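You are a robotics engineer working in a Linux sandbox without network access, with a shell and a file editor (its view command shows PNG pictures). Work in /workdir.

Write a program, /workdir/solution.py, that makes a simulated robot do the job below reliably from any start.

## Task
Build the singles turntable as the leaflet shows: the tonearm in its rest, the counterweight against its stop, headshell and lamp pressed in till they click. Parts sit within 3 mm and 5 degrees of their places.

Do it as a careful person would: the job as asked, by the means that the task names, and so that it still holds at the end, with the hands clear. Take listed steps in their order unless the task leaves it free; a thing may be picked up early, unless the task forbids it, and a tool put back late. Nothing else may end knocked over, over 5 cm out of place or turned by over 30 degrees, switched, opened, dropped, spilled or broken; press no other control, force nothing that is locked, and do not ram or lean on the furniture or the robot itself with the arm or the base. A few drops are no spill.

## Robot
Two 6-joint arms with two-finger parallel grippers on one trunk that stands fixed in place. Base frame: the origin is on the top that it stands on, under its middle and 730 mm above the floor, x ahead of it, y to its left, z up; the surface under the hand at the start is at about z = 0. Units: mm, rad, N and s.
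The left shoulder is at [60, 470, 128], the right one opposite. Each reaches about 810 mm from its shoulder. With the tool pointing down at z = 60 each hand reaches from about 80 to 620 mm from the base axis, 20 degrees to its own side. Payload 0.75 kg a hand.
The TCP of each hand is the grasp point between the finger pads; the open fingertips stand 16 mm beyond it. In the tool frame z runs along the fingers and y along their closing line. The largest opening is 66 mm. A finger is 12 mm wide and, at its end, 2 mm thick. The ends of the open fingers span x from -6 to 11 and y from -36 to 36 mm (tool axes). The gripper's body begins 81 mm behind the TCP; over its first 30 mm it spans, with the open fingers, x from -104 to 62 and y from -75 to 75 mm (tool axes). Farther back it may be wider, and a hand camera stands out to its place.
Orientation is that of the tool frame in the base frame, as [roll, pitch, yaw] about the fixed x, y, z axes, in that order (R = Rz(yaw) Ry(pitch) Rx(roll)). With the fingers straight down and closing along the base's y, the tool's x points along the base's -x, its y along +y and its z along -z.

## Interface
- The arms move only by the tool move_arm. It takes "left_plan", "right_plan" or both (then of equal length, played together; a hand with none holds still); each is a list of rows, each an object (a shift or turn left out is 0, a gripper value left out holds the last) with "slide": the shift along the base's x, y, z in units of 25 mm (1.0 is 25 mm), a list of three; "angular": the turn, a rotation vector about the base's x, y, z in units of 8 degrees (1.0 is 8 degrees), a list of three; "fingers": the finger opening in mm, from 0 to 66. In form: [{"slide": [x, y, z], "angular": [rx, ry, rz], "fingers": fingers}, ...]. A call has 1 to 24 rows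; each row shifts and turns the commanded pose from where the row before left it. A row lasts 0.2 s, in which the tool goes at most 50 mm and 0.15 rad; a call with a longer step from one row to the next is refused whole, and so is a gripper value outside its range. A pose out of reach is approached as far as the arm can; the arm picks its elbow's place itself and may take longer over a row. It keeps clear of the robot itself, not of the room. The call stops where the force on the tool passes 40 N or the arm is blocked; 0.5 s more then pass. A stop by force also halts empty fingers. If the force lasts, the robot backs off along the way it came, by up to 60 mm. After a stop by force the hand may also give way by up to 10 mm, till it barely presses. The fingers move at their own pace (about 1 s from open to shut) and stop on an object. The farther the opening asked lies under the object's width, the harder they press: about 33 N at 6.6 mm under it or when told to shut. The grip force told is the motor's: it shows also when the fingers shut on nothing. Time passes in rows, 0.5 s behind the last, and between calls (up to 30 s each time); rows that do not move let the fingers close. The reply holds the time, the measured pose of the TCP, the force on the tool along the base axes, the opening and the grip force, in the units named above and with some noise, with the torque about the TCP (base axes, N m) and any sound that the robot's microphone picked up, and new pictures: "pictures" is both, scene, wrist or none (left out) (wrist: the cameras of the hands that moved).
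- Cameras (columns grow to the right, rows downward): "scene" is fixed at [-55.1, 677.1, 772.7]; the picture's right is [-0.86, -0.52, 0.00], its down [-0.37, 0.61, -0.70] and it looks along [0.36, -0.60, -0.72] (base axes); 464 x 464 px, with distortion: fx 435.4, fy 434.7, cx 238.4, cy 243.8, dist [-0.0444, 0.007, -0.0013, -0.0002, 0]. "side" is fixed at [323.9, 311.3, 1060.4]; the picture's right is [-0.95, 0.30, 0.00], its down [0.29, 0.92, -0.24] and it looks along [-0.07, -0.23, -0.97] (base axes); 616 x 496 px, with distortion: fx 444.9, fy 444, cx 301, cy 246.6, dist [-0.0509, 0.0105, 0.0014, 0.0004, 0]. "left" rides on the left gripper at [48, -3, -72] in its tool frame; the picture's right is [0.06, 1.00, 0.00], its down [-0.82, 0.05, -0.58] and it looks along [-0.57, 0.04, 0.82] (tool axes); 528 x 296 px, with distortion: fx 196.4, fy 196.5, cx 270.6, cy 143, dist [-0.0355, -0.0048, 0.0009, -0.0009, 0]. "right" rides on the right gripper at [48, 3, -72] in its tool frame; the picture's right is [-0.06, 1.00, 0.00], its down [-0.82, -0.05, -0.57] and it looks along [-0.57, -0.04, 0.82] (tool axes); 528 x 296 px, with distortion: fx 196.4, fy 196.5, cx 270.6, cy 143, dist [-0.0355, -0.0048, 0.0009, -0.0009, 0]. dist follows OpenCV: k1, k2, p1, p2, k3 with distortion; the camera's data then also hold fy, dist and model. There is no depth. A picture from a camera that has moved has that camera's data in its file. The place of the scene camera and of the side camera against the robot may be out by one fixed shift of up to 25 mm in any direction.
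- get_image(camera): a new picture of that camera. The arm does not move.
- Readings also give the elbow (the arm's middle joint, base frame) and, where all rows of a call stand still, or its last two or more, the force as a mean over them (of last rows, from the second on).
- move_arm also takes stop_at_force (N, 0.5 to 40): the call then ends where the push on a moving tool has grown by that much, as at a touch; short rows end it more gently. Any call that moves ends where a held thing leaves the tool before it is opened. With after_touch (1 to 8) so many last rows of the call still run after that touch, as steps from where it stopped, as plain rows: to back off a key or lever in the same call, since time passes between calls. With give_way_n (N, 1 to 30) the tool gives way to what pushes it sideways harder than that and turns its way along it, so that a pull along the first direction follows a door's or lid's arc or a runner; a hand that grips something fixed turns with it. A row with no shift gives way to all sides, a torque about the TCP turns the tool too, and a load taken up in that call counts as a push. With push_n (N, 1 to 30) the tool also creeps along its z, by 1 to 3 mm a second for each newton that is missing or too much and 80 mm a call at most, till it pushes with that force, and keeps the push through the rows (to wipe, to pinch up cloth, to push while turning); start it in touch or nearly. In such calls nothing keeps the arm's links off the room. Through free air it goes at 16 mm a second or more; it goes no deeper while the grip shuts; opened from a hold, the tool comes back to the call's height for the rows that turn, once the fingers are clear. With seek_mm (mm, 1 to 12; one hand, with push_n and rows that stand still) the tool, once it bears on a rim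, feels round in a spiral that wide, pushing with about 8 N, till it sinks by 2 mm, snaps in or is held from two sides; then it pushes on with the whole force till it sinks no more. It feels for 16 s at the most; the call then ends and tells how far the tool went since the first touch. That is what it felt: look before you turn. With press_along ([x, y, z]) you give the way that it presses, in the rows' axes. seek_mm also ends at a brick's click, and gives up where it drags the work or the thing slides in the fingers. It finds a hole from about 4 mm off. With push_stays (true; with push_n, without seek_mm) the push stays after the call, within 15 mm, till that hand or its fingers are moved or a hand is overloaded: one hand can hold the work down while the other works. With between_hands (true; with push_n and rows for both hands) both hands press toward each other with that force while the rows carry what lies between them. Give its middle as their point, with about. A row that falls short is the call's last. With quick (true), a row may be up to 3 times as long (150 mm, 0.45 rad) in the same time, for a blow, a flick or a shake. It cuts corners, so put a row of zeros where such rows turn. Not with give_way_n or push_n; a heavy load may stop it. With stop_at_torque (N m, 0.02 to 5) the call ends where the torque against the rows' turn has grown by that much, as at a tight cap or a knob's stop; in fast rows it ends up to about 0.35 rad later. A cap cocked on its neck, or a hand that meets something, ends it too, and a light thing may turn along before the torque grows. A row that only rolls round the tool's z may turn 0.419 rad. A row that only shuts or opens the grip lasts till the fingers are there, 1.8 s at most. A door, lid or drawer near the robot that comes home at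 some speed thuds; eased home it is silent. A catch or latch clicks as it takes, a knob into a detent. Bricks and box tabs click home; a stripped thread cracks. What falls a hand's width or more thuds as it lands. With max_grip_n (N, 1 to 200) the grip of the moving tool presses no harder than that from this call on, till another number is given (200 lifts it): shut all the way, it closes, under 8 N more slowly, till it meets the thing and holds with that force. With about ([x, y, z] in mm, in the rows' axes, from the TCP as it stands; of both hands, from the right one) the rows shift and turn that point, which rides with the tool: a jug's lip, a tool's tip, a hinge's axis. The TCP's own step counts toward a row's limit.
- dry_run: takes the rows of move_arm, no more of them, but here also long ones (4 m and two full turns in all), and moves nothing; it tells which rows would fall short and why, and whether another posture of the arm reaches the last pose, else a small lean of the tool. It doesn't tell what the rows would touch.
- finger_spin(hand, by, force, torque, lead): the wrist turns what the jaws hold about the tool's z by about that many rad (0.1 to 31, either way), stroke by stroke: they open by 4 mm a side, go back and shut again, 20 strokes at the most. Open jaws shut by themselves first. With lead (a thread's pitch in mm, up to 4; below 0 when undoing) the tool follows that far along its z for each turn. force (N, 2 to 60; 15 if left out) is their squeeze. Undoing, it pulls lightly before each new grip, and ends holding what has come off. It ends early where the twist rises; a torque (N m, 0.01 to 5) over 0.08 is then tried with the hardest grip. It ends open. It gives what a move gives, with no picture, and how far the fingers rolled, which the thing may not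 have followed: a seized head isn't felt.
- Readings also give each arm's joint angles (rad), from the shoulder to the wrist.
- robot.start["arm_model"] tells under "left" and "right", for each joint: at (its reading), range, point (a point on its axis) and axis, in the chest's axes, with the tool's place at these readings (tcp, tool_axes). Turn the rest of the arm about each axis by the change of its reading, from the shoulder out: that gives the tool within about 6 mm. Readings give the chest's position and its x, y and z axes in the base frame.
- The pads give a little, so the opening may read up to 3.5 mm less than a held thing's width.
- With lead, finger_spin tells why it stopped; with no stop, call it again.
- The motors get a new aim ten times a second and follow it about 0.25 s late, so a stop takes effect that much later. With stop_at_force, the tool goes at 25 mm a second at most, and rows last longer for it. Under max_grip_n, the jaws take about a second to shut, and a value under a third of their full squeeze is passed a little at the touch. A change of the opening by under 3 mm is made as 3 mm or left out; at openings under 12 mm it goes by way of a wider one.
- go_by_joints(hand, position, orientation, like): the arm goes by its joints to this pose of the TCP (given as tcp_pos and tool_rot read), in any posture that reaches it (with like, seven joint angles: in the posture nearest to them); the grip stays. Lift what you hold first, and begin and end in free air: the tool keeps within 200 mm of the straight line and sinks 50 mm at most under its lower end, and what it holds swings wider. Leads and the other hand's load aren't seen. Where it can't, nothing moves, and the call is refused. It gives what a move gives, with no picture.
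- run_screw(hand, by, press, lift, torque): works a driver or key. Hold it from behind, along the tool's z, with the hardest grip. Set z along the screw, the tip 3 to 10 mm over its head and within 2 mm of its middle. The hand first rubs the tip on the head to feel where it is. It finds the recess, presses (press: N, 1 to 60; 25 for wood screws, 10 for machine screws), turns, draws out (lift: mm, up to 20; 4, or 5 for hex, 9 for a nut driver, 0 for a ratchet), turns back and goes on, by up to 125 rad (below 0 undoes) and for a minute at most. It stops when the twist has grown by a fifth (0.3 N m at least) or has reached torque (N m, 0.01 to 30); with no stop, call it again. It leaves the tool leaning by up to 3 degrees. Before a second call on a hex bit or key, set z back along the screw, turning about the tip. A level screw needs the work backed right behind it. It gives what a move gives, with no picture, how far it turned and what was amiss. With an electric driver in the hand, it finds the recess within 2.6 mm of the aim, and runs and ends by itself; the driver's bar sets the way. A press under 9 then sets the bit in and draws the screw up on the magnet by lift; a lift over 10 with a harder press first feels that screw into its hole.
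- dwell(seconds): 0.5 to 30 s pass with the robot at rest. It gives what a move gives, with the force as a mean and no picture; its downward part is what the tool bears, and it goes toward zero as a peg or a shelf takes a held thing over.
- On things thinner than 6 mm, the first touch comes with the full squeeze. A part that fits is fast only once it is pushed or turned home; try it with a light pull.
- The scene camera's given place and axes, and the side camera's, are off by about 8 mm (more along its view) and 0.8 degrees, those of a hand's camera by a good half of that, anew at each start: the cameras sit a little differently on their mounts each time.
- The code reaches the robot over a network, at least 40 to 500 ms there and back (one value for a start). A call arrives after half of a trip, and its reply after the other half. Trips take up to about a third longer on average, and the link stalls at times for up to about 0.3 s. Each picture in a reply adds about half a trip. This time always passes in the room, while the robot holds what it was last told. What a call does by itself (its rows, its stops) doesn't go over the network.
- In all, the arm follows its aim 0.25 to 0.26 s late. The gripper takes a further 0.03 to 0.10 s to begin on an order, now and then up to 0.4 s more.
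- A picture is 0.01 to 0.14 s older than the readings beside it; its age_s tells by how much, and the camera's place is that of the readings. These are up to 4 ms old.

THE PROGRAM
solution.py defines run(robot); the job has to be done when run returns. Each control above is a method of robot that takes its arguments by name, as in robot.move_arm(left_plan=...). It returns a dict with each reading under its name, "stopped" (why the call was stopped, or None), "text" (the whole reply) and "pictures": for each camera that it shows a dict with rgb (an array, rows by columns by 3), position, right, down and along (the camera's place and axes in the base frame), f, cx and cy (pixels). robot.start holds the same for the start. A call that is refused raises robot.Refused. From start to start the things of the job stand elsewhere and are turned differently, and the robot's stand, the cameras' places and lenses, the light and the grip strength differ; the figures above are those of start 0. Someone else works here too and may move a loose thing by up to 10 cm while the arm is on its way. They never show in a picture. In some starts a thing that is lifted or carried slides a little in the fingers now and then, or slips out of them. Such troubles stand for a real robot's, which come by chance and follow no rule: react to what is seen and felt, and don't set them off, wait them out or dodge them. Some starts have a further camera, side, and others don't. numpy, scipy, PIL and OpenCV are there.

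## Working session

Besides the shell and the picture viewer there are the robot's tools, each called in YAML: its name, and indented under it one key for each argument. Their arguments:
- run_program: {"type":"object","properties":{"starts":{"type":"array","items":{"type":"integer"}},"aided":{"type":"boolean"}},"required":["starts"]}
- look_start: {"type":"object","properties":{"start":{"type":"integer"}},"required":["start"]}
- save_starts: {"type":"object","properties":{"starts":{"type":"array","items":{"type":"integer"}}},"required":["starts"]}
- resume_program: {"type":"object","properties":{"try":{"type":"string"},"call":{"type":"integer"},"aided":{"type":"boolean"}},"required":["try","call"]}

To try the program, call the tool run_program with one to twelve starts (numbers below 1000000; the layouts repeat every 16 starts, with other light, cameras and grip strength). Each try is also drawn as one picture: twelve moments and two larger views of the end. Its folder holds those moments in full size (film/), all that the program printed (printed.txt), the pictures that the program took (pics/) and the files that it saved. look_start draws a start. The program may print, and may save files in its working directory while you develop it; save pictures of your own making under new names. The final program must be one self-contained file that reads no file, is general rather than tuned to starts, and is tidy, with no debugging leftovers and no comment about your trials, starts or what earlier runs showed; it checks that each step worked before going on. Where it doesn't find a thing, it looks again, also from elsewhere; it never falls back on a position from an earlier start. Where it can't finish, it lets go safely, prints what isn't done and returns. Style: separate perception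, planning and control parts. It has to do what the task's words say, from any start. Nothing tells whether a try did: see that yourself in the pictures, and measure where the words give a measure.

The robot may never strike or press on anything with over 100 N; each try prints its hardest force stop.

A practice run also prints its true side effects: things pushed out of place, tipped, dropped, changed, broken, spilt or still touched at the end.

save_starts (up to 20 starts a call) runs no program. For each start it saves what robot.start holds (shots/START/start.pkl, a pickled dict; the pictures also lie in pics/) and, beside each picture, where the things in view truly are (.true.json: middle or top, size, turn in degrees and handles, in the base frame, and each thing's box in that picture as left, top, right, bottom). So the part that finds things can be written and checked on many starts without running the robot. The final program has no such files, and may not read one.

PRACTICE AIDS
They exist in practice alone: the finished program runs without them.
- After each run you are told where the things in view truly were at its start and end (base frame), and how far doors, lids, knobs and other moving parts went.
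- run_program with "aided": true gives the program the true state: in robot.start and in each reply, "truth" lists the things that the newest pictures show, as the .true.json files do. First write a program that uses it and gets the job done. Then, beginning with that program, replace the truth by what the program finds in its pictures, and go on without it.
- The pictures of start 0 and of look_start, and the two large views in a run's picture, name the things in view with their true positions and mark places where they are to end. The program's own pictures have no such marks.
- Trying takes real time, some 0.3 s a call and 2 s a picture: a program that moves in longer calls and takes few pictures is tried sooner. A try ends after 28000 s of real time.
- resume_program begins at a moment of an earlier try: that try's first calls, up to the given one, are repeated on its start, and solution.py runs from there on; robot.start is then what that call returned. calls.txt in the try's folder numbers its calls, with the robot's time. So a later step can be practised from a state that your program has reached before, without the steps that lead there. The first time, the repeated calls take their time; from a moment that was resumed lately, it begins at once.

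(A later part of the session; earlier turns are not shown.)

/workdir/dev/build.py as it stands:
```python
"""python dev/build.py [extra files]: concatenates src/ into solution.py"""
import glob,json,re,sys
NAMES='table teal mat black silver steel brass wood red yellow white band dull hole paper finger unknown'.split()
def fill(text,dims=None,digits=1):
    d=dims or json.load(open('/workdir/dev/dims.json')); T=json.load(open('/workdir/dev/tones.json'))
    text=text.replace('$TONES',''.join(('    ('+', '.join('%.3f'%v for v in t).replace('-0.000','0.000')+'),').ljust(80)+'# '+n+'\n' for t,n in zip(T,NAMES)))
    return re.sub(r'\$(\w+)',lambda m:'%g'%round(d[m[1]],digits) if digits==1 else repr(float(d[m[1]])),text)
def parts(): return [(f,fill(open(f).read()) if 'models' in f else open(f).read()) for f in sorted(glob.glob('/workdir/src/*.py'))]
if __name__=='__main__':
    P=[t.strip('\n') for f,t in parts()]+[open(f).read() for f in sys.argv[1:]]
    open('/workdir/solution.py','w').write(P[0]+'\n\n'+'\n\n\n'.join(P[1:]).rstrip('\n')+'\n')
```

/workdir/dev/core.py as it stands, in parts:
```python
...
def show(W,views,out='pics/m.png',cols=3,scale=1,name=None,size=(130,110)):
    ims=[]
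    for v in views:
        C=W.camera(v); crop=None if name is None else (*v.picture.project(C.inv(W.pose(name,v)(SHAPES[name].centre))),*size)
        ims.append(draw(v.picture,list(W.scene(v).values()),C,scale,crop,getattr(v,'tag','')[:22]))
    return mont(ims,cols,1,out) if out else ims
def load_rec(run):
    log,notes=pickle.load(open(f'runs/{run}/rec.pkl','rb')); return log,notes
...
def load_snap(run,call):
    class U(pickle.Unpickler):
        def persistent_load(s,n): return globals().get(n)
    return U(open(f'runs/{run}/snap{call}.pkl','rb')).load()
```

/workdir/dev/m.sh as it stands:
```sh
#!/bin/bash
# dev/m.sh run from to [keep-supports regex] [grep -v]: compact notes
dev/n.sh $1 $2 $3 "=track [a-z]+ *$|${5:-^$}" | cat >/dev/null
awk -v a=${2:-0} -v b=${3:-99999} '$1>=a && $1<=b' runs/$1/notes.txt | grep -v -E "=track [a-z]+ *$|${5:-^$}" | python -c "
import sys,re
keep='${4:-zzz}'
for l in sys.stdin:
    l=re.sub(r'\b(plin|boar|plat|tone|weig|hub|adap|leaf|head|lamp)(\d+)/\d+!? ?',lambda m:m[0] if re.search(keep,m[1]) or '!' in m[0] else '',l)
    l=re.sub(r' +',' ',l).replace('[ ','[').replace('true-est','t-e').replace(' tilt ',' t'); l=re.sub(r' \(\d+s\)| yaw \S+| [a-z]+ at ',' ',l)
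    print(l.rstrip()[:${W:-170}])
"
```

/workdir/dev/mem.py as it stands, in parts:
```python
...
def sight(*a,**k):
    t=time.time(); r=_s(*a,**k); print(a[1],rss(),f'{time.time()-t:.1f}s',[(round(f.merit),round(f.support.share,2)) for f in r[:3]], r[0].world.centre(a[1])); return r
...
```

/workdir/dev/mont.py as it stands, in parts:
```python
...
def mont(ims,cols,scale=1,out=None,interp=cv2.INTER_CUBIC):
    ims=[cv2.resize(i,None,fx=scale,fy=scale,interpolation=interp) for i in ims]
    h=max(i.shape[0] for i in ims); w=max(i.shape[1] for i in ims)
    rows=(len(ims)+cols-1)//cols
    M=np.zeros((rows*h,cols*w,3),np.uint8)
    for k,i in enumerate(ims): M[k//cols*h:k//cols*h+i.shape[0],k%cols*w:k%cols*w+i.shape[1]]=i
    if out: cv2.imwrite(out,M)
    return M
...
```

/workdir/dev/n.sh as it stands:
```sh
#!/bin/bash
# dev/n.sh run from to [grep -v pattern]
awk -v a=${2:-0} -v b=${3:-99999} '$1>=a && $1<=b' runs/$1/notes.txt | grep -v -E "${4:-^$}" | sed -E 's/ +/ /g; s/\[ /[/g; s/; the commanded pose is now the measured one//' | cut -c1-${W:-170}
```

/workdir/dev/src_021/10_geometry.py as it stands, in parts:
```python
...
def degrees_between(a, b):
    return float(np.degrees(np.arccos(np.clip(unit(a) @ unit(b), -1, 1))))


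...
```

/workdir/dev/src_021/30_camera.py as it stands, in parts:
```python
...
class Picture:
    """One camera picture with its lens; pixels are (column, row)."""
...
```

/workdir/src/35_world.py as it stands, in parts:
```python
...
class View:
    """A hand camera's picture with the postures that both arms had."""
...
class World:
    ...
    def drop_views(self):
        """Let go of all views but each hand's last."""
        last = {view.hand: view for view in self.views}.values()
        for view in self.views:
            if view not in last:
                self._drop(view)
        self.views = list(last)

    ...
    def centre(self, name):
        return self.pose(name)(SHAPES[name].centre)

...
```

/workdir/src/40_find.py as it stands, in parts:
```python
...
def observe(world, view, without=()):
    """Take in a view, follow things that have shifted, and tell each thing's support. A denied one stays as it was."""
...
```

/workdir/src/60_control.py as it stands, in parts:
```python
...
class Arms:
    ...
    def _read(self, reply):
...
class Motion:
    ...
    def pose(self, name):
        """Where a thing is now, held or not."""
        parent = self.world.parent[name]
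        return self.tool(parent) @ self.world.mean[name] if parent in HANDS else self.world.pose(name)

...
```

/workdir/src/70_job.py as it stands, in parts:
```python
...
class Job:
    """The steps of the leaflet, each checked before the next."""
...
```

```bash
cd /workdir && W=190 dev/m.sh 022_start2 215 330 lamp | head -90
```

```text
 216 =press right 4N aside 1.3 short 0.0 t0.8 gap 16.1 7s
 217 =look right lamp72/35 | held [-25.9 -0.1 3.3] ax [-0.4 0.1 -57.3] gap 16.1 | [201.1 -150.5 104.4] t3.6 t-e [1.9 -3.5 -1.4] t87
 218 =push right 8N off [0.2 1.6 -0.7] [-0.2 0.4 -0.4] F[-5.0, 3.6, 3.5] aside 1.4 short 0.1 t0.6 7s
 219 =push right 12N off [0.2 1.4 -1. ] [-0.1 0.4 -0.4] F[-8.5, 2.5, 2.3] aside 1.7 short -0.1 t0.7
 220 =push right 15N off [0.1 1.3 -1. ] [-0.1 0.3 -0.5] F[-12.1, 0.2, 0.3] aside 1.7 short -0.2 t0.6
 221 =push right 18N off [0.1 1.4 -0.8] [-0. 0.3 -0.5] F[-16.0, -0.2, 1.1] aside 1.6 short -0.3 t0.6
 222 >> heard: snap
 222 =push right 21N off [1.1 1.3 -1.2] [0. 0.1 -0.5] F[-16.9, 1.0, 4.3] aside 1.8 short -1.4 t0.5
 223 =insert headshell aside 1.7 short -1.3 t0.5
 223 release headshell
 226 =look right lamp62/33
 226 =release headshell aside 0.1 short -0.4 t0.0
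 226 =sits headshell True aside 0.1 short -0.4 t0.0 [201.1 -151.4 100. ] t0.8 t-e [1.9 -2.6 -3. ] t90
 226 fit lamp
 226 locate lamp
 229 =look right
 231 =look right
 231 =sight lamp [m198 s0.75/150 o1.8] [m197 s0.75/148 o1.8] [m196 s0.75/149 o1.8]
 231 =locate lamp [266.9 -312.4 24. ] t90.8 t-e [1.1 -1.6 0. ] t90
 231 =sits lamp False aside 249.3 short -44.1 t90.9 [266.9 -312.4 24. ] t90.8 t-e [1.1 -1.6 0. ] t90
 231 take lamp
 231 =choose_grip lamp <right w14 d13 lean30 op32 c3.7> 24s
 231 grasp lamp
 235 =look right lamp75/76
 237 =look right lamp74/85
 240 =home_in right 1.66
 241 =grasp lamp [-26.6 0. 27.5] gap 13.6
 243 =look right lamp70/96 | held [-25.4 -0. 26.2] ax [49.7 0.1 -28.5] gap 13.6 | [265.5 -314. 68.3] t89.6 t-e [2.5 -2. -1.3] t90
 243 =take lamp [265.5 -314. 68.3] t89.6 t-e [2.5 -2. -1.3] t90
 243 =make_ready lamp <right w14 d13 lean60 op32 c10.2>
 243 present lamp
 246 =look right lamp63/93 | held [-25.5 -0. 26.6] ax [49.5 0.3 -28.8] gap 13.6 | [175. -81.7 99.1] t0.3 t-e [4. -2.3 -4.1] t0
 246 look_across lamp
 249 =look left lamp65/64
 251 =look_across lamp [176.8 -82.6 93.6] t0.4 t-e [2.2 -2.4 -0.6] t1
 253 =look right lamp61/94 | held [-26.8 -0.2 28. ] ax [49.9 0.5 -28.2] gap 13.6 | [176.4 -84.1 92.6] t0.8 t-e [2.6 -1.9 -1.6] t1
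 255 =home_in right 0.64
 255 =present lamp aside 0.6 short 12.8 t0.1
 255 insert lamp
 257 =press right 4N aside 0.7 short 10.1 t0.4 gap 13.6 6s
 258 >> row 1 (right hand): it sank and bears again, or is held from two sides the right tool went since the first touch: [-1.1, -0.7, -8.5]
 259 =seek right 8N aside 0.5 short 1.5 t2.0 gap 13.6 10s
 260 =look right lamp60/96 | held [-26.5 -0.1 25.8] ax [50.7 0.2 -26.6] gap 13.6 | [174.6 -83.1 74.8] t1.0 t-e [3.4 -1.9 -2.8] t0
 261 =push right 6N off [0.1 -0. -0.1] [0.1 0.2 -0.2] F[-1.0, 2.5, 5.5] aside 1.4 short 2.7 t1.2
 262 =push right 9N off [0.1 -0. 0. ] [0.1 0.2 -0. ] F[1.2, 0.8, 8.1] aside 1.4 short 2.7 t1.2
 263 =push right 12N off [0.1 -0. -0.1] [0. 0.1 -0. ] F[-0.8, 1.9, 11.6] aside 1.4 short 2.6 t1.1
 264 =insert lamp aside 1.3 short 2.7 t1.1
 264 release lamp
 267 =look right lamp69/64
 267 =release lamp aside 0.1 short 1.4 t0.1
 267 =sits lamp False aside 0.1 short 1.4 t0.1 [175.6 -82.4 73.3] t0.3 t-e [2.4 -2.6 -1.3] t0
 267 poke lamp
 267 UNABLE poke lamp : no clear way for the arm
 267 fit lamp
 267 locate plinth
 270 =look right lamp72/38
 272 =look right lamp67/31
 272 =sight plinth [m2924 s0.80/192 o1.2] [m2923 s0.80/193 o1.2] [m1686 s0.29/207 o0.8]
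 272 =locate plinth [272.5 -46.8 53.3] t0.2 t-e [2.5 -3.2 0.7] t0
 272 locate lamp
 274 =look right
 276 =look right
 276 =sight lamp [m5 s0.78/8 o1.0] [m-6 s0.69/1 o-2.2] [m-6 s0.69/1 o-2.2]
 278 =look right
 280 =look right
 280 =sight lamp [m10 s0.64/35 o0.3] [m4 s0.60/55 o0.4] [m1 s0.37/48 o0.2]
 282 =look right
 285 =look right
 285 =sight lamp [m22 s0.68/131 o0.1] [m21 s0.68/131 o0.1] [m21 s0.68/130 o0.1]
 285 =locate lamp [176.4 -82.2 73.1] t0.8 t-e [1.6 -2.8 -1.1] t0
 285 =sits lamp False aside 0.2 short 1.0 t0.5 [176.4 -82.2 73.1] t0.8 t-e [1.6 -2.8 -1.1] t0
 285 =sits lamp False aside 0.2 short 1.0 t0.5 [176.4 -82.2 73.1] t0.8 t-e [1.6 -2.8 -1.1] t0
 285 poke lamp
 287 =look right lamp76/61
 290 =look right lamp72/61
 291 =home_in right 0.65
 293 =press right 3N [175.9 -82.4 96.6] gap 0.0
 294 =push right 8N off [-0. 0.2 -0.1] [0.1 -0.1 -0. ] F[0.9, 4.9, 8.8]
 295 =push right 12N off [0. 0.2 -0.2] [0.1 -0.1 -0. ] F[2.1, 6.0, 13.2]
 296 =push right 16N off [-0.1 -0. 0. ] [0.1 -0.1 -0. ] F[0.6, 4.7, 14.2]
 297 >> heard: snap
 297 =push right 20N off [0. -0. -0.7] [0.1 -0.1 -0. ] F[1.0, 7.5, 16.7]
 301 =look right lamp79/56
 301 =poke lamp [175.7 -83.9 77.2] t0.6 t-e [2.3 -1.1 -6.2] t0
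 301 =sits lamp False aside 1.8 short 5.2 t0.8 [175.7 -83.9 77.2] t0.6 t-e [2.3 -1.1 -6.2] t0
 301 UNABLE fit lamp : the lamp does not seem to sit right
 301 fit lamp
 301 locate plinth
 303 =look right
 305 =look right lamp62/31
```

```bash
cd /workdir && W=190 dev/m.sh 022_start2 301 345 lamp | head -30; echo; W=190 dev/m.sh 022_start0 80 100 adap | head -30; echo;  W=190 dev/m.sh 022_start0 185 225 'weig|tone' | head -50
```

```text
 301 =look right lamp79/56
 301 =poke lamp [175.7 -83.9 77.2] t0.6 t-e [2.3 -1.1 -6.2] t0
 301 =sits lamp False aside 1.8 short 5.2 t0.8 [175.7 -83.9 77.2] t0.6 t-e [2.3 -1.1 -6.2] t0
 301 UNABLE fit lamp : the lamp does not seem to sit right
 301 fit lamp
 301 locate plinth
 303 =look right
 305 =look right lamp62/31
 305 =sight plinth [m1807 s0.82/119 o0.9] [m1804 s0.82/119 o0.9] [m1804 s0.82/119 o0.9]
 305 =locate plinth [272.8 -47.1 53.3] t0.2 t-e [2.2 -2.9 0.7] t0
 305 locate lamp
 307 =look right
 309 =look right
 309 =sight lamp [m-30 s0.60/106 o-0.8] [m-32 s0.59/103 o-0.9] [m-32 s0.59/103 o-0.9]
 311 =look right
 314 =look right
 316 =look right
 316 =sight lamp [m0 s0.66/5 o0.0] [m-2 s0.85/7 o0.0] [m-3 s0.35/11 o-0.3]
 318 =look right
 320 =look right
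 322 =look right
 322 =sight lamp [m-12 s0.54/18 o0.4] [m-22 s0.23/13 o1.2] [m-23 s0.37/18 o-0.8]
 324 =look right
 326 =look right
 329 =look right
 329 =sight lamp [m13 s0.58/38 o0.8] [m0 s0.45/36 o0.0] [m0 s0.45/36 o0.0]
 332 =look right
 335 =look right
 335 =sight lamp [m66 s0.69/148 o0.4] [m65 s0.68/146 o0.4] [m65 s0.68/146 o0.4]
 337 =look right

 80 =look left adap76/10 | held [1.1 -0. 31.4] ax [-0.6 0. -57.3] gap 39.5 | [333.6 144.6 65.3] t1.3 t-e [-2.6 -4.6 0.7] t1
 81 =push left 7N off [-0.7 1.2 0.2] [-0.4 -0.3 -0.1] F[-3.1, 4.0, -1.3] aside 0.8 short -1.5 t0.5
 82 =insert platter aside 0.8 short -1.4 t0.6
 82 release platter
 85 =look left adap62/38
 85 =release platter aside 0.5 short -1.1 t0.2
 85 =sits platter True aside 0.5 short -1.1 t0.2 [332.2 145. 66. ] t0.6 t-e [-3.2 -5. 0. ] t0
 85 fit adapter
 85 locate adapter
 87 =track board [352. -236.2 0. ]
 87 =look left
 89 =sight tonearm [m1 s0.29/12 o1.4] [m-35 s0.32/8 o1.5] [m-36 s0.37/9 o0.9]
 89 =track tonearm 6s
 89 =look left tone29/15! 8s
 89 =sight adapter [m473 s0.73/121 o2.8] [m472 s0.73/121 o2.8] [m472 s0.72/121 o2.8] 6s
 89 =locate adapter [162.8 -7.7 7.7] t0.3 t-e [-3.8 -2.3 0.3] t0
 89 =sits adapter False aside 227.8 short -81.6 t0.6 [162.8 -7.7 7.7] t0.3 t-e [-3.8 -2.3 0.3] t0
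 89 take adapter
 89 =choose_grip adapter <left w37 d13 lean0 op55 c0.9> 21s
 89 grasp adapter
 92 =sight adapter [m-78 s0.56/47 o-2.3] [m-114 s0.22/43 o-2.3] [m-116 s0.22/44 o-2.3]
 92 =look left adap2/66!
 92 UNABLE grasp adapter : the adapter is no longer where it was
 92 fit adapter
 92 locate plinth
 94 =look left
 96 =sight adapter [m17 s0.61/4 o2.5] [m17 s0.70/5 o2.5] [m16 s0.71/4 o2.3]
 96 =look left adap3/34!
 96 =sight plinth [m1797 s0.78/223 o1.0] [m1796 s0.78/222 o0.9] [m1795 s0.78/222 o0.9]
 96 =locate plinth [328. 103.4 53.2] t0.0 t-e [-3. -3.4 0.8] t0

 185 =grasp weight [1.6 0. 2.7] gap 30.0
 187 =look right weig62/108 | held [1.7 0. 2.8] ax [56.7 0.2 8.5] gap 30.0 | [418.8 -226. 74.1] t87.8 t-e [-6.8 -3. -1.1] t89
 187 =take weight [418.8 -226. 74.1] t87.8 t-e [-6.8 -3. -1.1] t89
 187 =make_ready weight <right w31.5 d4 lean17 op50 c1.5>
 187 present weight
 190 =track leaflet [595.9 166.8 0.4]
 190 =look right tone79/108 weig59/109 | held [1.9 0. 2.6] ax [56.7 0.2 8. ] gap 30.0 | [475.9 1. 109.5] t88.9 t-e [-3.9 -4. -0.5] t91
 192 =look right tone81/111 weig55/109 | held [2. 0. 2.4] ax [56.7 0.3 8. ] gap 30.0 | [466.6 -0.8 95.8] t90.1 t-e [-4.6 -4.2 -0.8] t92  5s
 196 =home_in right 0.38 12s
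 196 =present weight aside 0.4 short 31.3 t0.2
 196 insert weight
 198 =press right 4N aside 4.7 short 25.1 t1.5 gap 30.0 10s
 199 =look right tone76/105 weig55/100 | held [1.3 -0. 3. ] ax [56.8 0.4 7.2] gap 30.0 | [454.3 -4.3 103.7] t88.1 t-e [-3.3 -4.7 -0.7] t89  6s
 199 UNABLE insert weight : the weight has not gone onto its seat
 200 =withdraw weight aside 2.6 short 43.3 t1.2 9s
 200 review tonearm
 205 =look left tone73/119
 205 =sits tonearm True aside 1.3 short -0.2 t0.7 [359. -1.5 91.8] t0.7 t-e [-4. -4.5 -0.8] t90
 205 =review tonearm True
 205 fit weight
 205 locate plinth
 207 =look left tone75/55
 209 =look left tone81/55
 209 =sight plinth [m1876 s0.80/159 o1.0] [m1875 s0.80/159 o0.9] [m1875 s0.80/159 o0.9]
 209 =locate plinth [326.1 102.5 53. ] t0.0 t-e [-2.1 -3.5 1. ] t0
 209 =make_ready weight <right w31.5 d4 lean17 op50 c1.5>
 209 present weight
 214 =look right tone78/104 weig57/107 | held [1.3 -0. 2.9] ax [57. 0.5 6.1] gap 30.0 | [473.9 -0.6 111.5] t89.0 t-e [-3.9 -4.4 -0.5] t91
 214 look_across weight
 217 =look left tone69/103 weig71/21
 219 =look_across weight [473.9 -1.2 112.9] t92.0 t-e [-3.9 -3.8 0.1] t90
 221 =look right tone80/104 weig54/109 | held [1.2 0. 2.8] ax [56.9 0.9 6.5] gap 30.0 | [466.5 -3.6 98.2] t87.8 t-e [-4.5 -4.4 -0.2] t89
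 225 =home_in right 1.12 12s
 225 =present weight aside 1.1 short 30.7 t0.1
 225 insert weight
```

```bash
cd /workdir && W=170 dev/m.sh 022_start0 225 240 'weig|tone' | head -12; echo;  W=170 dev/m.sh 022_start1 165 200 'weig|tone' | head -42; echo; W=170 dev/m.sh 022_start5 250 345 'weig|tone' 'plinth|=track' | head -90
```

```text
 225 =home_in right 1.12 12s
 225 =present weight aside 1.1 short 30.7 t0.1
 225 insert weight
 227 =press right 4N aside 1.7 short 0.2 t1.1 gap 29.6 13s
 228 =look right tone72/108 weig56/79 | held [1.4 0. 2.7] ax [57.1 0.6 5. ] gap 29.6 | [427.9 -3.9 102.6] t87.7 t-e [-3.9 -4.1 -0.6] t89
 229 =push right 6N off [-0.4 -1.3 3.5] [-0.2 -0.4 -0.2] F[-2.8, -10.6, -7.1] aside 3.6 short 1.1 t1.4 8s
 230 =insert weight aside 3.6 short 1.1 t1.4
 230 release weight
 233 =look right tone74/106 weig73/52
 233 =release weight aside 0.1 short 2.4 t0.2
 233 =sits weight True aside 0.1 short 2.4 t0.2 [429.6 -2.5 100.6] t91.6 t-e [-3.6 -3.5 -0.6] t92
 233 fit headshell

 165 =look right tone53/27 weig53/123 | held [1.6 -0.1 2.9] ax [-57.3 -0.2 1.9] gap 29.6 | [370.2 -2.7 100.1] t89.8 t-e [1.8 -0.3 -1.1] t92
 167 =look right tone67/43 weig51/123 | held [1.4 -0.1 3. ] ax [-57.3 -0.1 1.7] gap 29.6 | [361.8 -4.9 98.8] t89.0 t-e [1.2 -0.1 -0.8] t92
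 170 =home_in right 0.69 8s
 170 =present weight aside 0.7 short 31.0 t0.2
 170 insert weight
 172 =press right 4N aside 1.1 short 0.2 t0.8 gap 29.6 11s
 173 =look right tone57/59 weig53/91 | held [1.6 -0.1 2.6] ax [-57.2 -0.1 3. ] gap 29.6 | [324.1 -5.5 103.6] t89.2 t-e [1.9 -0.5 -0.6] t92
 174 =push right 6N off [-0.5 -0.3 1.8] [0.2 -0.2 0. ] F[0.1, -5.4, -6.5] aside 2.2 short 0.5 t2.0 9s
 175 =insert weight aside 2.4 short 0.7 t1.9
 175 release weight
 178 =look right tone63/42 weig58/51
 178 UNABLE release weight : the weight does not seem to sit right
 178 review tonearm
 180 =look right tone76/121 weig68/18
 180 =sits tonearm True aside 1.2 short -0.4 t2.1 [255.5 -4.8 92.5] t2.1 t-e [2.5 -0.2 0.5] t88
 180 =review tonearm True
 180 fit weight
 180 locate plinth
 182 =look right tone69/64 weig68/33
 185 =look right
 185 =sight plinth [m2063 s0.80/159 o1.1] [m2063 s0.80/159 o1.1] [m2062 s0.80/159 o1.1]
 185 =locate plinth [222.1 100.2 53.4] t0.0 t-e [2.9 -0.2 0.6] t0
 185 locate weight
 188 =look right tone70/98
 190 =look right tone69/45
 190 =sight weight [m150 s0.70/98 o1.2] [m149 s0.70/99 o1.2] [m149 s0.73/86 o1.2]
 190 =locate weight [326.2 -4.1 100.7] t92.3 t-e [0.8 -0.9 -0.7] t88
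 190 =sits weight True aside 0.5 short 1.2 t0.2 [326.2 -4.1 100.7] t92.3 t-e [0.8 -0.9 -0.7] t88
 190 =sits weight True aside 0.5 short 1.2 t0.2 [326.2 -4.1 100.7] t92.3 t-e [0.8 -0.9 -0.7] t88
 190 fit headshell
 190 locate headshell
 192 =look right
 194 =look right tone59/37
 194 =sight headshell [m574 s0.72/148 o2.8] [m573 s0.72/147 o2.8] [m475 s0.48/152 o2.4]
 194 =locate headshell [152. -211. 35.7] t1.8 t-e [2. 1. -0.7] t90
 194 =sits headshell False aside 215.4 short -0.5 t1.4 [152. -211. 35.7] t1.8 t-e [2. 1. -0.7] t90
 194 take headshell
 194 =choose_grip headshell <right w18 d8 lean0 op36 c0.1>
 194 grasp headshell
 197 =look right
 199 =look right
 200 =home_in right 1.10

 250 =grasp weight [1.3 0. 2.5] gap 29.8
 252 =look right weig64/117 | held [1.9 -0.1 2.5] ax [-56. 0.3 12.3] gap 29.8 | [460.2 -234.6 74.3] t92.8 t-e [5.8 0.6 -0.3] t90
 252 =take weight [460.2 -234.6 74.3] t92.8 t-e [5.8 0.6 -0.3] t90
 252 =make_ready weight <right w31.5 d4 lean20 op50 c1.2>
 252 present weight
 254 =look right tone71/43 weig50/116 | held [1.6 -0. 1.2] ax [-56.5 0.1 9.3] gap 29.0 | [465.1 -5.8 99.9] t86.7 t-e [2.9 -0.2 0.1] t100
 256 =look right tone69/49 weig50/114 | held [2. -0. 0.8] ax [-57. 0.1 6.2] gap 29.0 | [459.8 -4.5 102.1] t85.8 t-e [3.2 -0.5 -0.1] t98
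 261 =home_in right 0.68 14s
 261 =present weight aside 0.7 short 31.4 t0.2
 261 insert weight
 263 =press right 4N aside 3.0 short 17.0 t1.2 gap 29.0 9s
 264 =look right tone70/68 weig50/99 | held [2.4 -0.1 0.3] ax [-57.1 0. 4.8] gap 29.0 | [437. -6.9 105. ] t86.5 t-e [4. -0.1 0. ] t95
 265 =push right 6N off [-5. 0.9 5.4] [0.3 0.2 0.2] F[-7.8, -13.3, -4.5] aside 5.6 short 11.8 t1.3 8s
 266 =insert weight aside 5.7 short 11.6 t1.2
 266 release weight
 269 =look right tone79/38 weig68/55
 269 =release weight aside 0.9 short 11.4 t0.9
 269 =sits weight False aside 0.9 short 11.4 t0.9 [432.1 -4.9 101.2] t91.4 t-e [4.9 -0.1 -2.2] t88
 269 UNABLE fit weight : the weight does not seem to sit right
 269 review tonearm
 271 =look right tone78/117 weig61/16
 271 =sits tonearm True aside 1.3 short 0.2 t2.1 [351.9 -4.4 93.2] t2.1 t-e [5.1 -1.6 -0.2] t88
 271 =review tonearm True
 271 fit weight
 274 =look right
 277 =look right tone76/46
 277 locate weight
 279 =look right tone71/79
 282 =look right tone76/119
 282 =sight weight [m190 s0.67/110 o1.6] [m187 s0.66/102 o1.6] [m181 s0.72/94 o1.5]
 282 =locate weight [434. -4.7 100.3] t91.9 t-e [3. -0.3 -1.3] t88
 282 =sits weight False aside 1.7 short 12.6 t6.0 [434. -4.7 100.3] t91.9 t-e [3. -0.3 -1.3] t88
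 282 take weight
 282 =choose_grip weight <right w31.5 d4 lean18 op50 c1.5>
 282 grasp weight
 284 =look right tone76/123 weig65/52
 286 =look right tone76/128 weig61/79
 289 =home_in right 1.05 7s
 290 =grasp weight [1.2 0. 3.2] gap 30.9
 291 =withdraw weight aside 4.5 short 42.4 t4.5 6s
 292 =look right tone72/112 weig44/109 | held [-1.4 -0.1 5.1] ax [56.7 0.1 8.5] gap 30.2 | [461.1 -4.3 92.8] t89.1 t-e [5.9 -1.7 2.2] t87
 292 =take weight [461.1 -4.3 92.8] t89.1 t-e [5.9 -1.7 2.2] t87
 292 =make_ready weight <right w31.5 d4 lean17 op50 c1.5>
 292 present weight
 294 =look right tone75/110 weig47/108 | held [-1.6 -0.1 5.4] ax [56.8 0.3 7.4] gap 30.2 | [467.6 -5.1 95.5] t91.4 t-e [5.4 -1.9 2.5] t83
 294 look_across weight
 296 =look left tone73/75 weig80/28
 297 =look_across weight [469.7 -6.4 97.2] t94.4 t-e [4.3 -0.6 -0.2] t83
 299 =look right tone77/114 weig38/111 | held [-1. -0. 4.1] ax [56.6 -0. 9.1] gap 30.2 | [456.9 -3.2 98. ] t88.5 t-e [5.1 -1.8 1. ] t88
 301 =look right tone77/114 weig39/110 | held [-1.5 -0.1 5.1] ax [56.8 0.2 7.8] gap 30.2 | [457.2 -5.7 96. ] t88.8 t-e [5.8 -1.3 2. ] t86
 304 =home_in right 1.03 6s
 304 =present weight aside 0.9 short 30.0 t0.1
 304 insert weight
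 306 =press right 4N aside 3.3 short 24.1 t1.5 gap 29.8 7s
 307 =look right tone75/112 weig49/109 | held [-0.7 -0. 3.7] ax [57.1 0.3 4.6] gap 29.8 | [444.5 -8. 103.8] t86.1 t-e [5.5 -1. 1.2] t96
 307 UNABLE insert weight : the weight has not gone onto its seat
 308 =withdraw weight aside 3.4 short 42.4 t2.9
 308 review tonearm
 313 =look left tone68/107
 313 =sits tonearm True aside 0.8 short -0.5 t0.9 [351. -4.4 91.4] t0.9 t-e [4. -1.6 -0.4] t90
 313 =review tonearm True
 313 fit weight
 315 =look left tone79/83
 318 =look left tone71/41
 318 =make_ready weight <right w31.5 d4 lean16 op50 c1.5>
 318 present weight
 323 =look right tone80/115 weig64/112 | held [-0.1 -0. 3. ] ax [57.3 0.3 0.9] gap 29.6 | [467.2 -8.9 98.1] t87.0 t-e [4.8 -1.1 -0.1] t92
 323 look_across weight
 326 =look left tone51/99 weig72/18
 328 =look_across weight [466. -8.9 94.2] t89.4 t-e [5. -1.1 -0.2] t92
 330 =look right tone78/123 weig62/111 | held [0.1 -0. 2.7] ax [57.3 0.3 0.8] gap 29.6 | [456.1 -8.2 97.4] t88.2 t-e [4.9 -0.8 -0.4] t91
 333 =home_in right 0.62 7s
 333 =present weight aside 0.4 short 32.1 t0.1
 333 insert weight
 335 =press right 4N aside 2.7 short -0.4 t1.4 gap 29.6 7s
 336 =look right tone72/114 weig62/87 | held [0.4 -0. 2.5] ax [57.3 0.2 0.2] gap 29.6 | [419.2 -7.1 103.8] t88.5 t-e [4.8 -0.9 0.2] t90
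 337 =push right 6N off [-0.3 -0.3 4. ] [0.4 -0.6 -0.1] F[3.7, -2.8, -3.9] aside 3.0 short 1.2 t0.3
 338 =insert weight aside 3.0 short 1.2 t0.3
 338 release weight
 341 =look right tone72/100 weig71/55
 341 =release weight aside 0.2 short 1.7 t0.1
 341 =sits weight True aside 0.2 short 1.7 t0.1 [421.1 -6.1 101.2] t91.7 t-e [3.9 0.1 -1.2] t88
 341 fit headshell
 341 locate headshell
 344 =look right
```

```bash
cd /workdir && W=170 dev/m.sh 022_start3 130 175 'tone' 'plinth|=track' | head -44; echo;  W=170 dev/m.sh 022_start12 220 262 'lamp' 'plinth|=track' | head -42; echo; W=170 dev/m.sh 022_start14 108 150 'adap' 'plinth|=track' | head -40
```

```text
 131 =look right tone71/135
 132 =home_in right 0.80
 133 =grasp tonearm [6.4 0. 23.5] gap 25.2
 135 =look right tone73/150 | held [7.7 0.1 22.8] ax [-10.4 -0.1 -56.4] gap 25.2 | [335.3 -309.4 89.4] t1.1 t-e [-2.3 2.4 -0.4] t89
 135 =take tonearm [335.3 -309.4 89.4] t1.1 t-e [-2.3 2.4 -0.4] t89
 135 =make_ready tonearm <right w25.8 d4 lean10 op44 c1.9>
 135 present tonearm
 137 =look right tone73/147 | held [7.3 0.1 23.4] ax [-7.6 -0.1 -56.8] gap 25.2 | [358. -6.1 129. ] t3.0 t-e [-1. 2.1 -1. ] t94
 139 =look right tone74/148 | held [7.2 0.1 23.4] ax [-7.4 -0. -56.8] gap 25.2 | [358.5 -6. 120.6] t0.2 t-e [-0.5 2. -1.6] t91
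 143 =home_in right 1.06 12s
 143 =present tonearm aside 1.0 short 22.0 t0.0
 143 insert tonearm
 145 =press right 4N aside 1.0 short 19.6 t1.1 gap 25.2 8s
 146 >> row 1 (right hand): it sank and bears again, or is held from two sides the right tool went since the first touch: [4.6, -0.5, -6.0]
 147 =seek right 8N aside 5.1 short 11.7 t2.3 gap 24.7 12s
 148 =look right tone53/103 | held [13.2 -0.1 18.2] ax [-35.3 0.3 -45.1] gap 24.7 | [371.5 -6.7 126.5] t29.0 t-e [-1.5 -7.3 -3.5] t64
 148 UNABLE insert tonearm : the tonearm has not gone onto its seat
 149 =withdraw tonearm aside 24.1 short 34.1 t29.2 8s
 149 fit tonearm
 153 =look left
 155 =look left
 155 put_down tonearm
 161 =press right 4N aside 291.5 short -71.2 t0.1 gap 24.5 7s
 163 =put_down tonearm [128.4 -0.1 20.8] t0.1 t-e [4.6 4.1 -6.8] t101
 163 locate tonearm
 167 =look right
 169 =look right
 169 =sight tonearm [m169 s0.62/227 o0.5] [m141 s0.52/225 o0.4] [m125 s0.50/252 o0.4]
 169 =locate tonearm [135.1 2.4 11.6] t10.5 t-e [-2.1 1.6 2.4] t101
 169 take tonearm
 169 =choose_grip tonearm <right w25.8 d4 lean30 op44 c2.2>
 169 grasp tonearm
 172 =look right tone74/99
 174 =look right tone71/129
 175 =home_in right 1.13

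 222 =look right
 225 =look right
 225 =sight lamp [m168 s0.76/129 o1.7] [m166 s0.75/127 o1.7] [m164 s0.74/130 o1.7]
 225 =locate lamp [325.5 -122.6 23. ] t88.7 t-e [4.5 -1.4 -0. ] t90
 225 =sits lamp False aside 226.8 short -45.2 t88.7 [325.5 -122.6 23. ] t88.7 t-e [4.5 -1.4 -0. ] t90
 225 take lamp
 225 =choose_grip lamp <right w4.6 d13 lean10 op23 c0.6> 43s
 225 grasp lamp
 229 =look right lamp69/75
 231 =look right lamp69/92
 232 =home_in right 0.77
 235 UNABLE grasp lamp : the fingers have not got hold of the lamp
 235 fit lamp
 238 =look right
 241 =look right lamp71/13
 241 locate lamp
 243 =look right
 246 =look right
 246 =sight lamp [m199 s0.75/157 o1.8] [m195 s0.73/157 o1.8] [m194 s0.73/160 o1.8]
 246 =locate lamp [324.8 -122.7 24.7] t93.3 t-e [4.2 -1.3 -1.7] t90
 246 =sits lamp False aside 225.1 short -43.3 t93.3 [324.8 -122.7 24.7] t93.3 t-e [4.2 -1.3 -1.7] t90
 246 take lamp
 246 =choose_grip lamp <right w14 d13 lean15 op23 c4.3> 42s
 246 grasp lamp
 249 =look right lamp71/75
 251 =look right lamp70/94
 252 =home_in right 0.57
 253 =grasp lamp [19.4 0. 11.8] gap 13.9
 255 =look right lamp63/103 | held [18.9 0.1 12.3] ax [-57.3 -0. 0.7] gap 13.5 | [326.7 -122.5 68. ] t91.0 t-e [4.3 -1.5 -1. ] t89
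 255 =take lamp [326.7 -122.5 68. ] t91.0 t-e [4.3 -1.5 -1. ] t89
 255 hand_over lamp
 257 =look right lamp70/91 | held [19.3 -0. 11.6] ax [-57.3 0.3 1.4] gap 13.5 | [248.1 13.9 216.8] t36.8 t-e [4.9 -0.9 -1.8] t34
 257 grasp lamp
 261 =look left lamp75/50

 110 =sight board [m2178 s0.33/69 o3.1] [m2177 s0.35/70 o3.1] [m1973 s0.23/60 o2.8]
 110 =look right boar26/68! 7s
 112 =look right
 112 =sight adapter [m493 s0.49/121 o2.7] [m493 s0.57/126 o2.6] [m493 s0.57/126 o2.6] 8s
 112 =locate adapter [399. -344.2 7. ] t171.0 t-e [2. 1.2 1. ] t0
 112 =sits adapter False aside 490.6 short -94.0 t171.0 [399. -344.2 7. ] t171.0 t-e [2. 1.2 1. ] t0
 112 take adapter
 112 =choose_grip adapter <right w37 d13 lean5 op55 c0.5> 119s
 112 grasp adapter
 116 =look right adap48/49
 118 =look right adap40/69
 119 =home_in right 1.19
 120 =grasp adapter [4.1 0. 7.8] gap 36.7
 122 =look right adap52/104 | held [3.7 -0.1 8. ] ax [-2.6 0.7 57.2] gap 36.7 | [402.1 -341.7 49. ] t173.4 t-e [1.9 -0.3 1. ] t0
 122 =take adapter [402.1 -341.7 49. ] t173.4 t-e [1.9 -0.3 1. ] t0
 122 hand_over adapter
 123 >> row 13 (right hand): the held thing left the tool
 125 UNABLE hand_over adapter : the adapter has slipped out of the fingers
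 125 fit adapter
 128 =look left
 130 =look left
 130 locate adapter
 135 =look right
 137 =look right
 137 =sight adapter [m276 s0.85/83 o2.9] [m276 s0.85/82 o2.9] [m273 s0.85/68 o2.9]
 137 =locate adapter [365.8 -231.1 24.3] t1.9 t-e [2.2 0.1 -0.3] t0
 137 =sits adapter False aside 373.8 short -61.4 t2.1 [365.8 -231.1 24.3] t1.9 t-e [2.2 0.1 -0.3] t0
 137 take adapter
 137 =choose_grip adapter <right w37 d13 lean30 op55 c3.0> 22s
 137 grasp adapter
 140 =look right adap79/62
 142 =look right adap77/74
 144 =home_in right 0.85
 145 =grasp adapter [7. 0. 18.] gap 36.0
 147 =look right adap62/114 | held [5.4 -0. 18.5] ax [-26.9 0.2 -50.6] gap 36.0 | [367.8 -230.1 67.8] t1.8 t-e [2.2 0.1 -0.8] t0
 147 =take adapter [367.8 -230.1 67.8] t1.8 t-e [2.2 0.1 -0.8] t0
 147 =make_ready adapter <right w37 d13 lean28 op55 c6.4>
 147 present adapter
 149 =look right adap58/116 | held [5.6 -0. 18.5] ax [-26.7 0.3 -50.7] gap 36.0 | [327.8 140.3 127.5] t0.7 t-e [-0.8 -2.3 -1.5] t1
 149 look_across adapter
```

```bash
cd /workdir && export OMP_NUM_THREADS=1 OPENBLAS_NUM_THREADS=1 && cat dev/v1.py; ls runs/022_start14/*.pkl | head -12 | tr '\n' ' '; grep -h "choose_grip lamp" runs/022_*/notes.txt; grep -h "=sight adapter" runs/022_*/notes.txt | cut -c1-120 | head -40; cat dev/mont.py
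```

```text
from core import *
run,call=sys.argv[1],int(sys.argv[2]); name=sys.argv[3] if len(sys.argv)>3 else None
S,_=load_snap(run,call); W=S['world']
print({n:(W.parent[n],W.centre(n).round(1)) for n in W.parent if W.parent[n] not in HANDS})
show(W,W.views[-2:],'pics/m.png',2,1.5 if not name else 4,name,(160,120))
runs/022_start14/rec.pkl runs/022_start14/snap107.pkl runs/022_start14/snap125.pkl runs/022_start14/snap147.pkl runs/022_start14/snap167.pkl runs/022_start14/snap182.pkl runs/022_start14/snap199.pkl runs/022_start14/snap216.pkl runs/022_start14/snap236.pkl runs/022_start14/snap24.pkl runs/022_start14/snap251.pkl runs/022_start14/snap271.pkl  270   =choose_grip lamp <right w14 d11 lean0 op32 c0.7>  40s
 260   =choose_grip lamp <right w4.6 d11 lean10 op23 c1.6>  74s
 215   =choose_grip lamp <right w47 d13 lean0 op65 c1.3>  57s
 225   =choose_grip lamp <right w4.6 d13 lean10 op23 c0.6>  43s
 246   =choose_grip lamp <right w14 d13 lean15 op23 c4.3>  42s
 277   =choose_grip lamp <right w14 d13 lean0 op32 c1.4>  30s
 301   =choose_grip lamp <left w14 d13 lean30 op32 c5.4>  21s
 231   =choose_grip lamp <right w14 d13 lean30 op32 c3.7>  24s
 266   =choose_grip lamp <right w14 d13 lean15 op23 c4.9>  35s
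 445   =choose_grip lamp <right w14 d13 lean0 op32 c0.3>  31s
 466   =choose_grip lamp <left w14 d13 lean30 op32 c4.2>  15s
 236   =choose_grip lamp <right w14 d11 lean0 op32 c0.5>  47s
  24  =sight adapter [m116 s0.65/151 o1.3] [m116 s0.66/150 o1.3] [m111 s0.66/132 o1.4]  26s
  89   =sight adapter [m473 s0.73/121 o2.8] [m472 s0.73/121 o2.8] [m472 s0.72/121 o2.8]  6s
  92    =sight adapter [m-78 s0.56/47 o-2.3] [m-114 s0.22/43 o-2.3] [m-116 s0.22/44 o-2.3]  
  96   =sight adapter [m17 s0.61/4 o2.5] [m17 s0.70/5 o2.5] [m16 s0.71/4 o2.3]  
 100   =sight adapter [m437 s0.69/77 o2.3] [m436 s0.69/77 o2.3] [m416 s0.61/77 o2.2]  
 105   =sight adapter [m399 s0.72/106 o2.4] [m398 s0.72/103 o2.4] [m380 s0.56/101 o2.4]  7s
  24  =sight adapter [m105 s0.61/98 o2.3] [m102 s0.60/96 o2.3] [m100 s0.59/87 o2.4]  21s
  92   =sight adapter [m585 s0.63/134 o2.8] [m584 s0.62/134 o2.8] [m584 s0.62/134 o2.8]  8s
  24  =sight adapter [m80 s0.67/76 o1.9] [m78 s0.65/69 o2.0] [m76 s0.65/68 o2.0]  28s
  87   =sight adapter [m423 s0.62/123 o2.5] [m423 s0.62/123 o2.5] [m423 s0.62/122 o2.5]  
  25  =sight adapter [m144 s0.68/136 o2.1] [m144 s0.67/136 o2.1] [m135 s0.69/113 o2.2]  26s
  94   =sight adapter [m504 s0.77/105 o2.9] [m504 s0.77/105 o2.9] [m504 s0.76/105 o2.9]  6s
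  24  =sight adapter [m124 s0.65/124 o1.9] [m122 s0.64/120 o1.9] [m112 s0.61/110 o1.9]  20s
  96   =sight adapter [m435 s0.74/119 o2.7] [m435 s0.74/119 o2.7] [m435 s0.74/119 o2.7]  8s
  24  =sight adapter [m84 s0.56/104 o1.9] [m76 s0.51/76 o2.0] [m75 s0.48/79 o2.1]  28s
 112   =sight adapter [m493 s0.49/121 o2.7] [m493 s0.57/126 o2.6] [m493 s0.57/126 o2.6]  8s
 137   =sight adapter [m276 s0.85/83 o2.9] [m276 s0.85/82 o2.9] [m273 s0.85/68 o2.9]  
  24  =sight adapter [m128 s0.66/93 o2.4] [m126 s0.65/81 o2.4] [m125 s0.64/90 o2.4]  18s
  90   =sight adapter [m159 s0.52/71 o1.0] [m157 s0.50/81 o1.0] [m153 s0.49/45 o1.4]  
  95   =sight adapter [m466 s0.56/121 o2.6] [m466 s0.55/123 o2.6] [m466 s0.55/123 o2.6]  7s
  24  =sight adapter [m99 s0.66/90 o2.0] [m88 s0.63/81 o2.0] [m86 s0.66/75 o2.0]  28s
  97   =sight adapter [m484 s0.79/105 o2.8] [m484 s0.79/105 o2.8] [m484 s0.79/105 o2.8]  7s
  24  =sight adapter [m89 s0.66/131 o1.5] [m76 s0.62/104 o1.4] [m53 s0.58/97 o1.3]  34s
 183   =sight adapter [m489 s0.74/142 o2.5] [m472 s0.67/132 o2.5] [m472 s0.67/132 o2.5]  
  25  =sight adapter [m101 s0.66/88 o2.0] [m100 s0.69/75 o2.0] [m88 s0.64/89 o2.0]  31s
  91   =sight adapter [m539 s0.75/127 o2.9] [m538 s0.75/127 o2.9] [m538 s0.75/127 o2.9]  
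import sys,cv2,numpy as np
def mont(ims,cols,scale=1,out=None,interp=cv2.INTER_CUBIC):
    ims=[cv2.resize(i,None,fx=scale,fy=scale,interpolation=interp) for i in ims]
    h=max(i.shape[0] for i in ims); w=max(i.shape[1] for i in ims)
    rows=(len(ims)+cols-1)//cols
    M=np.zeros((rows*h,cols*w,3),np.uint8)
    for k,i in enumerate(ims): M[k//cols*h:k//cols*h+i.shape[0],k%cols*w:k%cols*w+i.shape[1]]=i
    if out: cv2.imwrite(out,M)
    return M
if __name__=='__main__':
    out,cols,scale=sys.argv[1],int(sys.argv[2]),float(sys.argv[3])
    ims=[]
    for f in sys.argv[4:]:
        i=cv2.imread(f)
        cv2.putText(i,f.split('/')[-1][:-4],(2,10),0,0.35,(0,255,255),1)
        ims.append(i)
    mont(ims,cols,scale,out)
```

```bash
cd /workdir && export OMP_NUM_THREADS=1 OPENBLAS_NUM_THREADS=1 && cat >> dev/core.py <<'E'
class End(BaseException): pass
def replay(run,call,until=10**9):
    """A Job at a snapshot, with a robot that gives the recorded replies (skipping to the next call of the kind asked)."""
    S,extra=load_snap(run,call); log,_=load_rec(run)
    class R:
        Refused=ValueError; i=call
        def __getattr__(s,n):
            def g(**k):
                if n=='get_image':
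                    j=next(j for j in range(R.i+1,len(log)) if log[j][0]==n)
                    for m in range(R.i+1,j):
                        if isinstance(log[m][2],dict): J.arms._read(log[m][2])
                    R.i=j
                elif log[R.i+1][0]!='get_image': R.i+=1
                else: return J.arms.reply
                if R.i>until: raise End
                return log[R.i][2]
            return g
    J=Job.__new__(Job); vars(J).update(S); J.arms.robot=R(); J.R=R; J.log=log
    return J,extra
def views_at(J,calls):
    """Recorded views at some calls."""
    V=[]
    for c in calls:
        J.arms._read(next(J.log[m][2] for m in range(c-1,0,-1) if J.log[m][0]!='get_image' and isinstance(J.log[m][2],dict)))
        (h,p),=J.log[c][2]['pictures'].items(); v=View(h,Picture(p),J.arms.postures); v.tag=str(c); V.append(v)
    return V
E
cat > dev/a1.py <<'E'
from core import *
run,call,name=sys.argv[1],int(sys.argv[2]),sys.argv[3]; calls=list(map(int,sys.argv[4].split(',')))
J,_=replay(run,call); W=J.world; spot=W.centre(name); W.drop_views()
V=views_at(J,calls)
for v in V: print({k:(round(s.share,2),round(s.count)) for k,s in observe(W,v,[name]).items() if s.count>5})
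F=sight(W,name,V,spot,140); ims=[]; seen=[]
for f in F:
    P=f.world.pose(name); t=degrees_between(P.R[:,2],Z)
    print(round(f.merit,1),round(f.support.share,2),round(f.support.count),round(f.odds),f.pixels,f.world.centre(name),round(t))
    if all(abs(t-u)>30 for u in seen) and len(seen)<2: seen.append(t); ims+=show(f.world,V,None,name=name,scale=3,size=(130,110))
ims+=[cv2.resize(v.picture.rgb[:,:,::-1].astype(np.uint8),None,fx=390/528,fy=390/528) for v in V]
mont(ims,2,1,'pics/m.png')
E
cd dev && cd .. && PYTHONDONTWRITEBYTECODE=1 python dev/a1.py 022_start14 107 adapter 110,112
```

```text
{'board': (np.float64(0.26), 68), 'tonearm': (np.float64(0.63), 26), 'right finger 0': (np.float64(0.78), 85), 'right finger 1': (np.float64(0.85), 87)}
{'plinth': (np.float64(0.68), 36), 'board': (np.float64(0.57), 97), 'tonearm': (np.float64(0.74), 87), 'weight': (np.float64(0.79), 27), 'leaflet': (np.float64(0.72), 13), 'right finger 0': (np.float64(0.86), 85), 'right finger 1': (np.float64(0.75), 63)}
493.3 0.57 126 11795 4531.0 [ 399.1  -343.83    8.9 ] 0
492.9 0.57 126 11786 4518.0 [ 399.25 -343.73    8.69] 0
492.9 0.57 126 11786 4518.0 [ 399.25 -343.73    8.69] 0
492.8 0.48 119 12072 4484.0 [ 398.85 -344.04    7.01] 170
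492.6 0.51 112 12013 4511.0 [ 398.88 -344.39    6.9 ] 172
492.6 0.51 112 12013 4511.0 [ 398.88 -344.39    6.9 ] 172
490.0 0.48 112 12026 4534.0 [ 399.2  -344.55    7.39] 171
480.3 0.44 117 11886 4623.0 [ 398.73 -343.05    7.79] 172
468.3 0.44 114 11599 4688.0 [ 399.51 -342.51    8.14] 170
```

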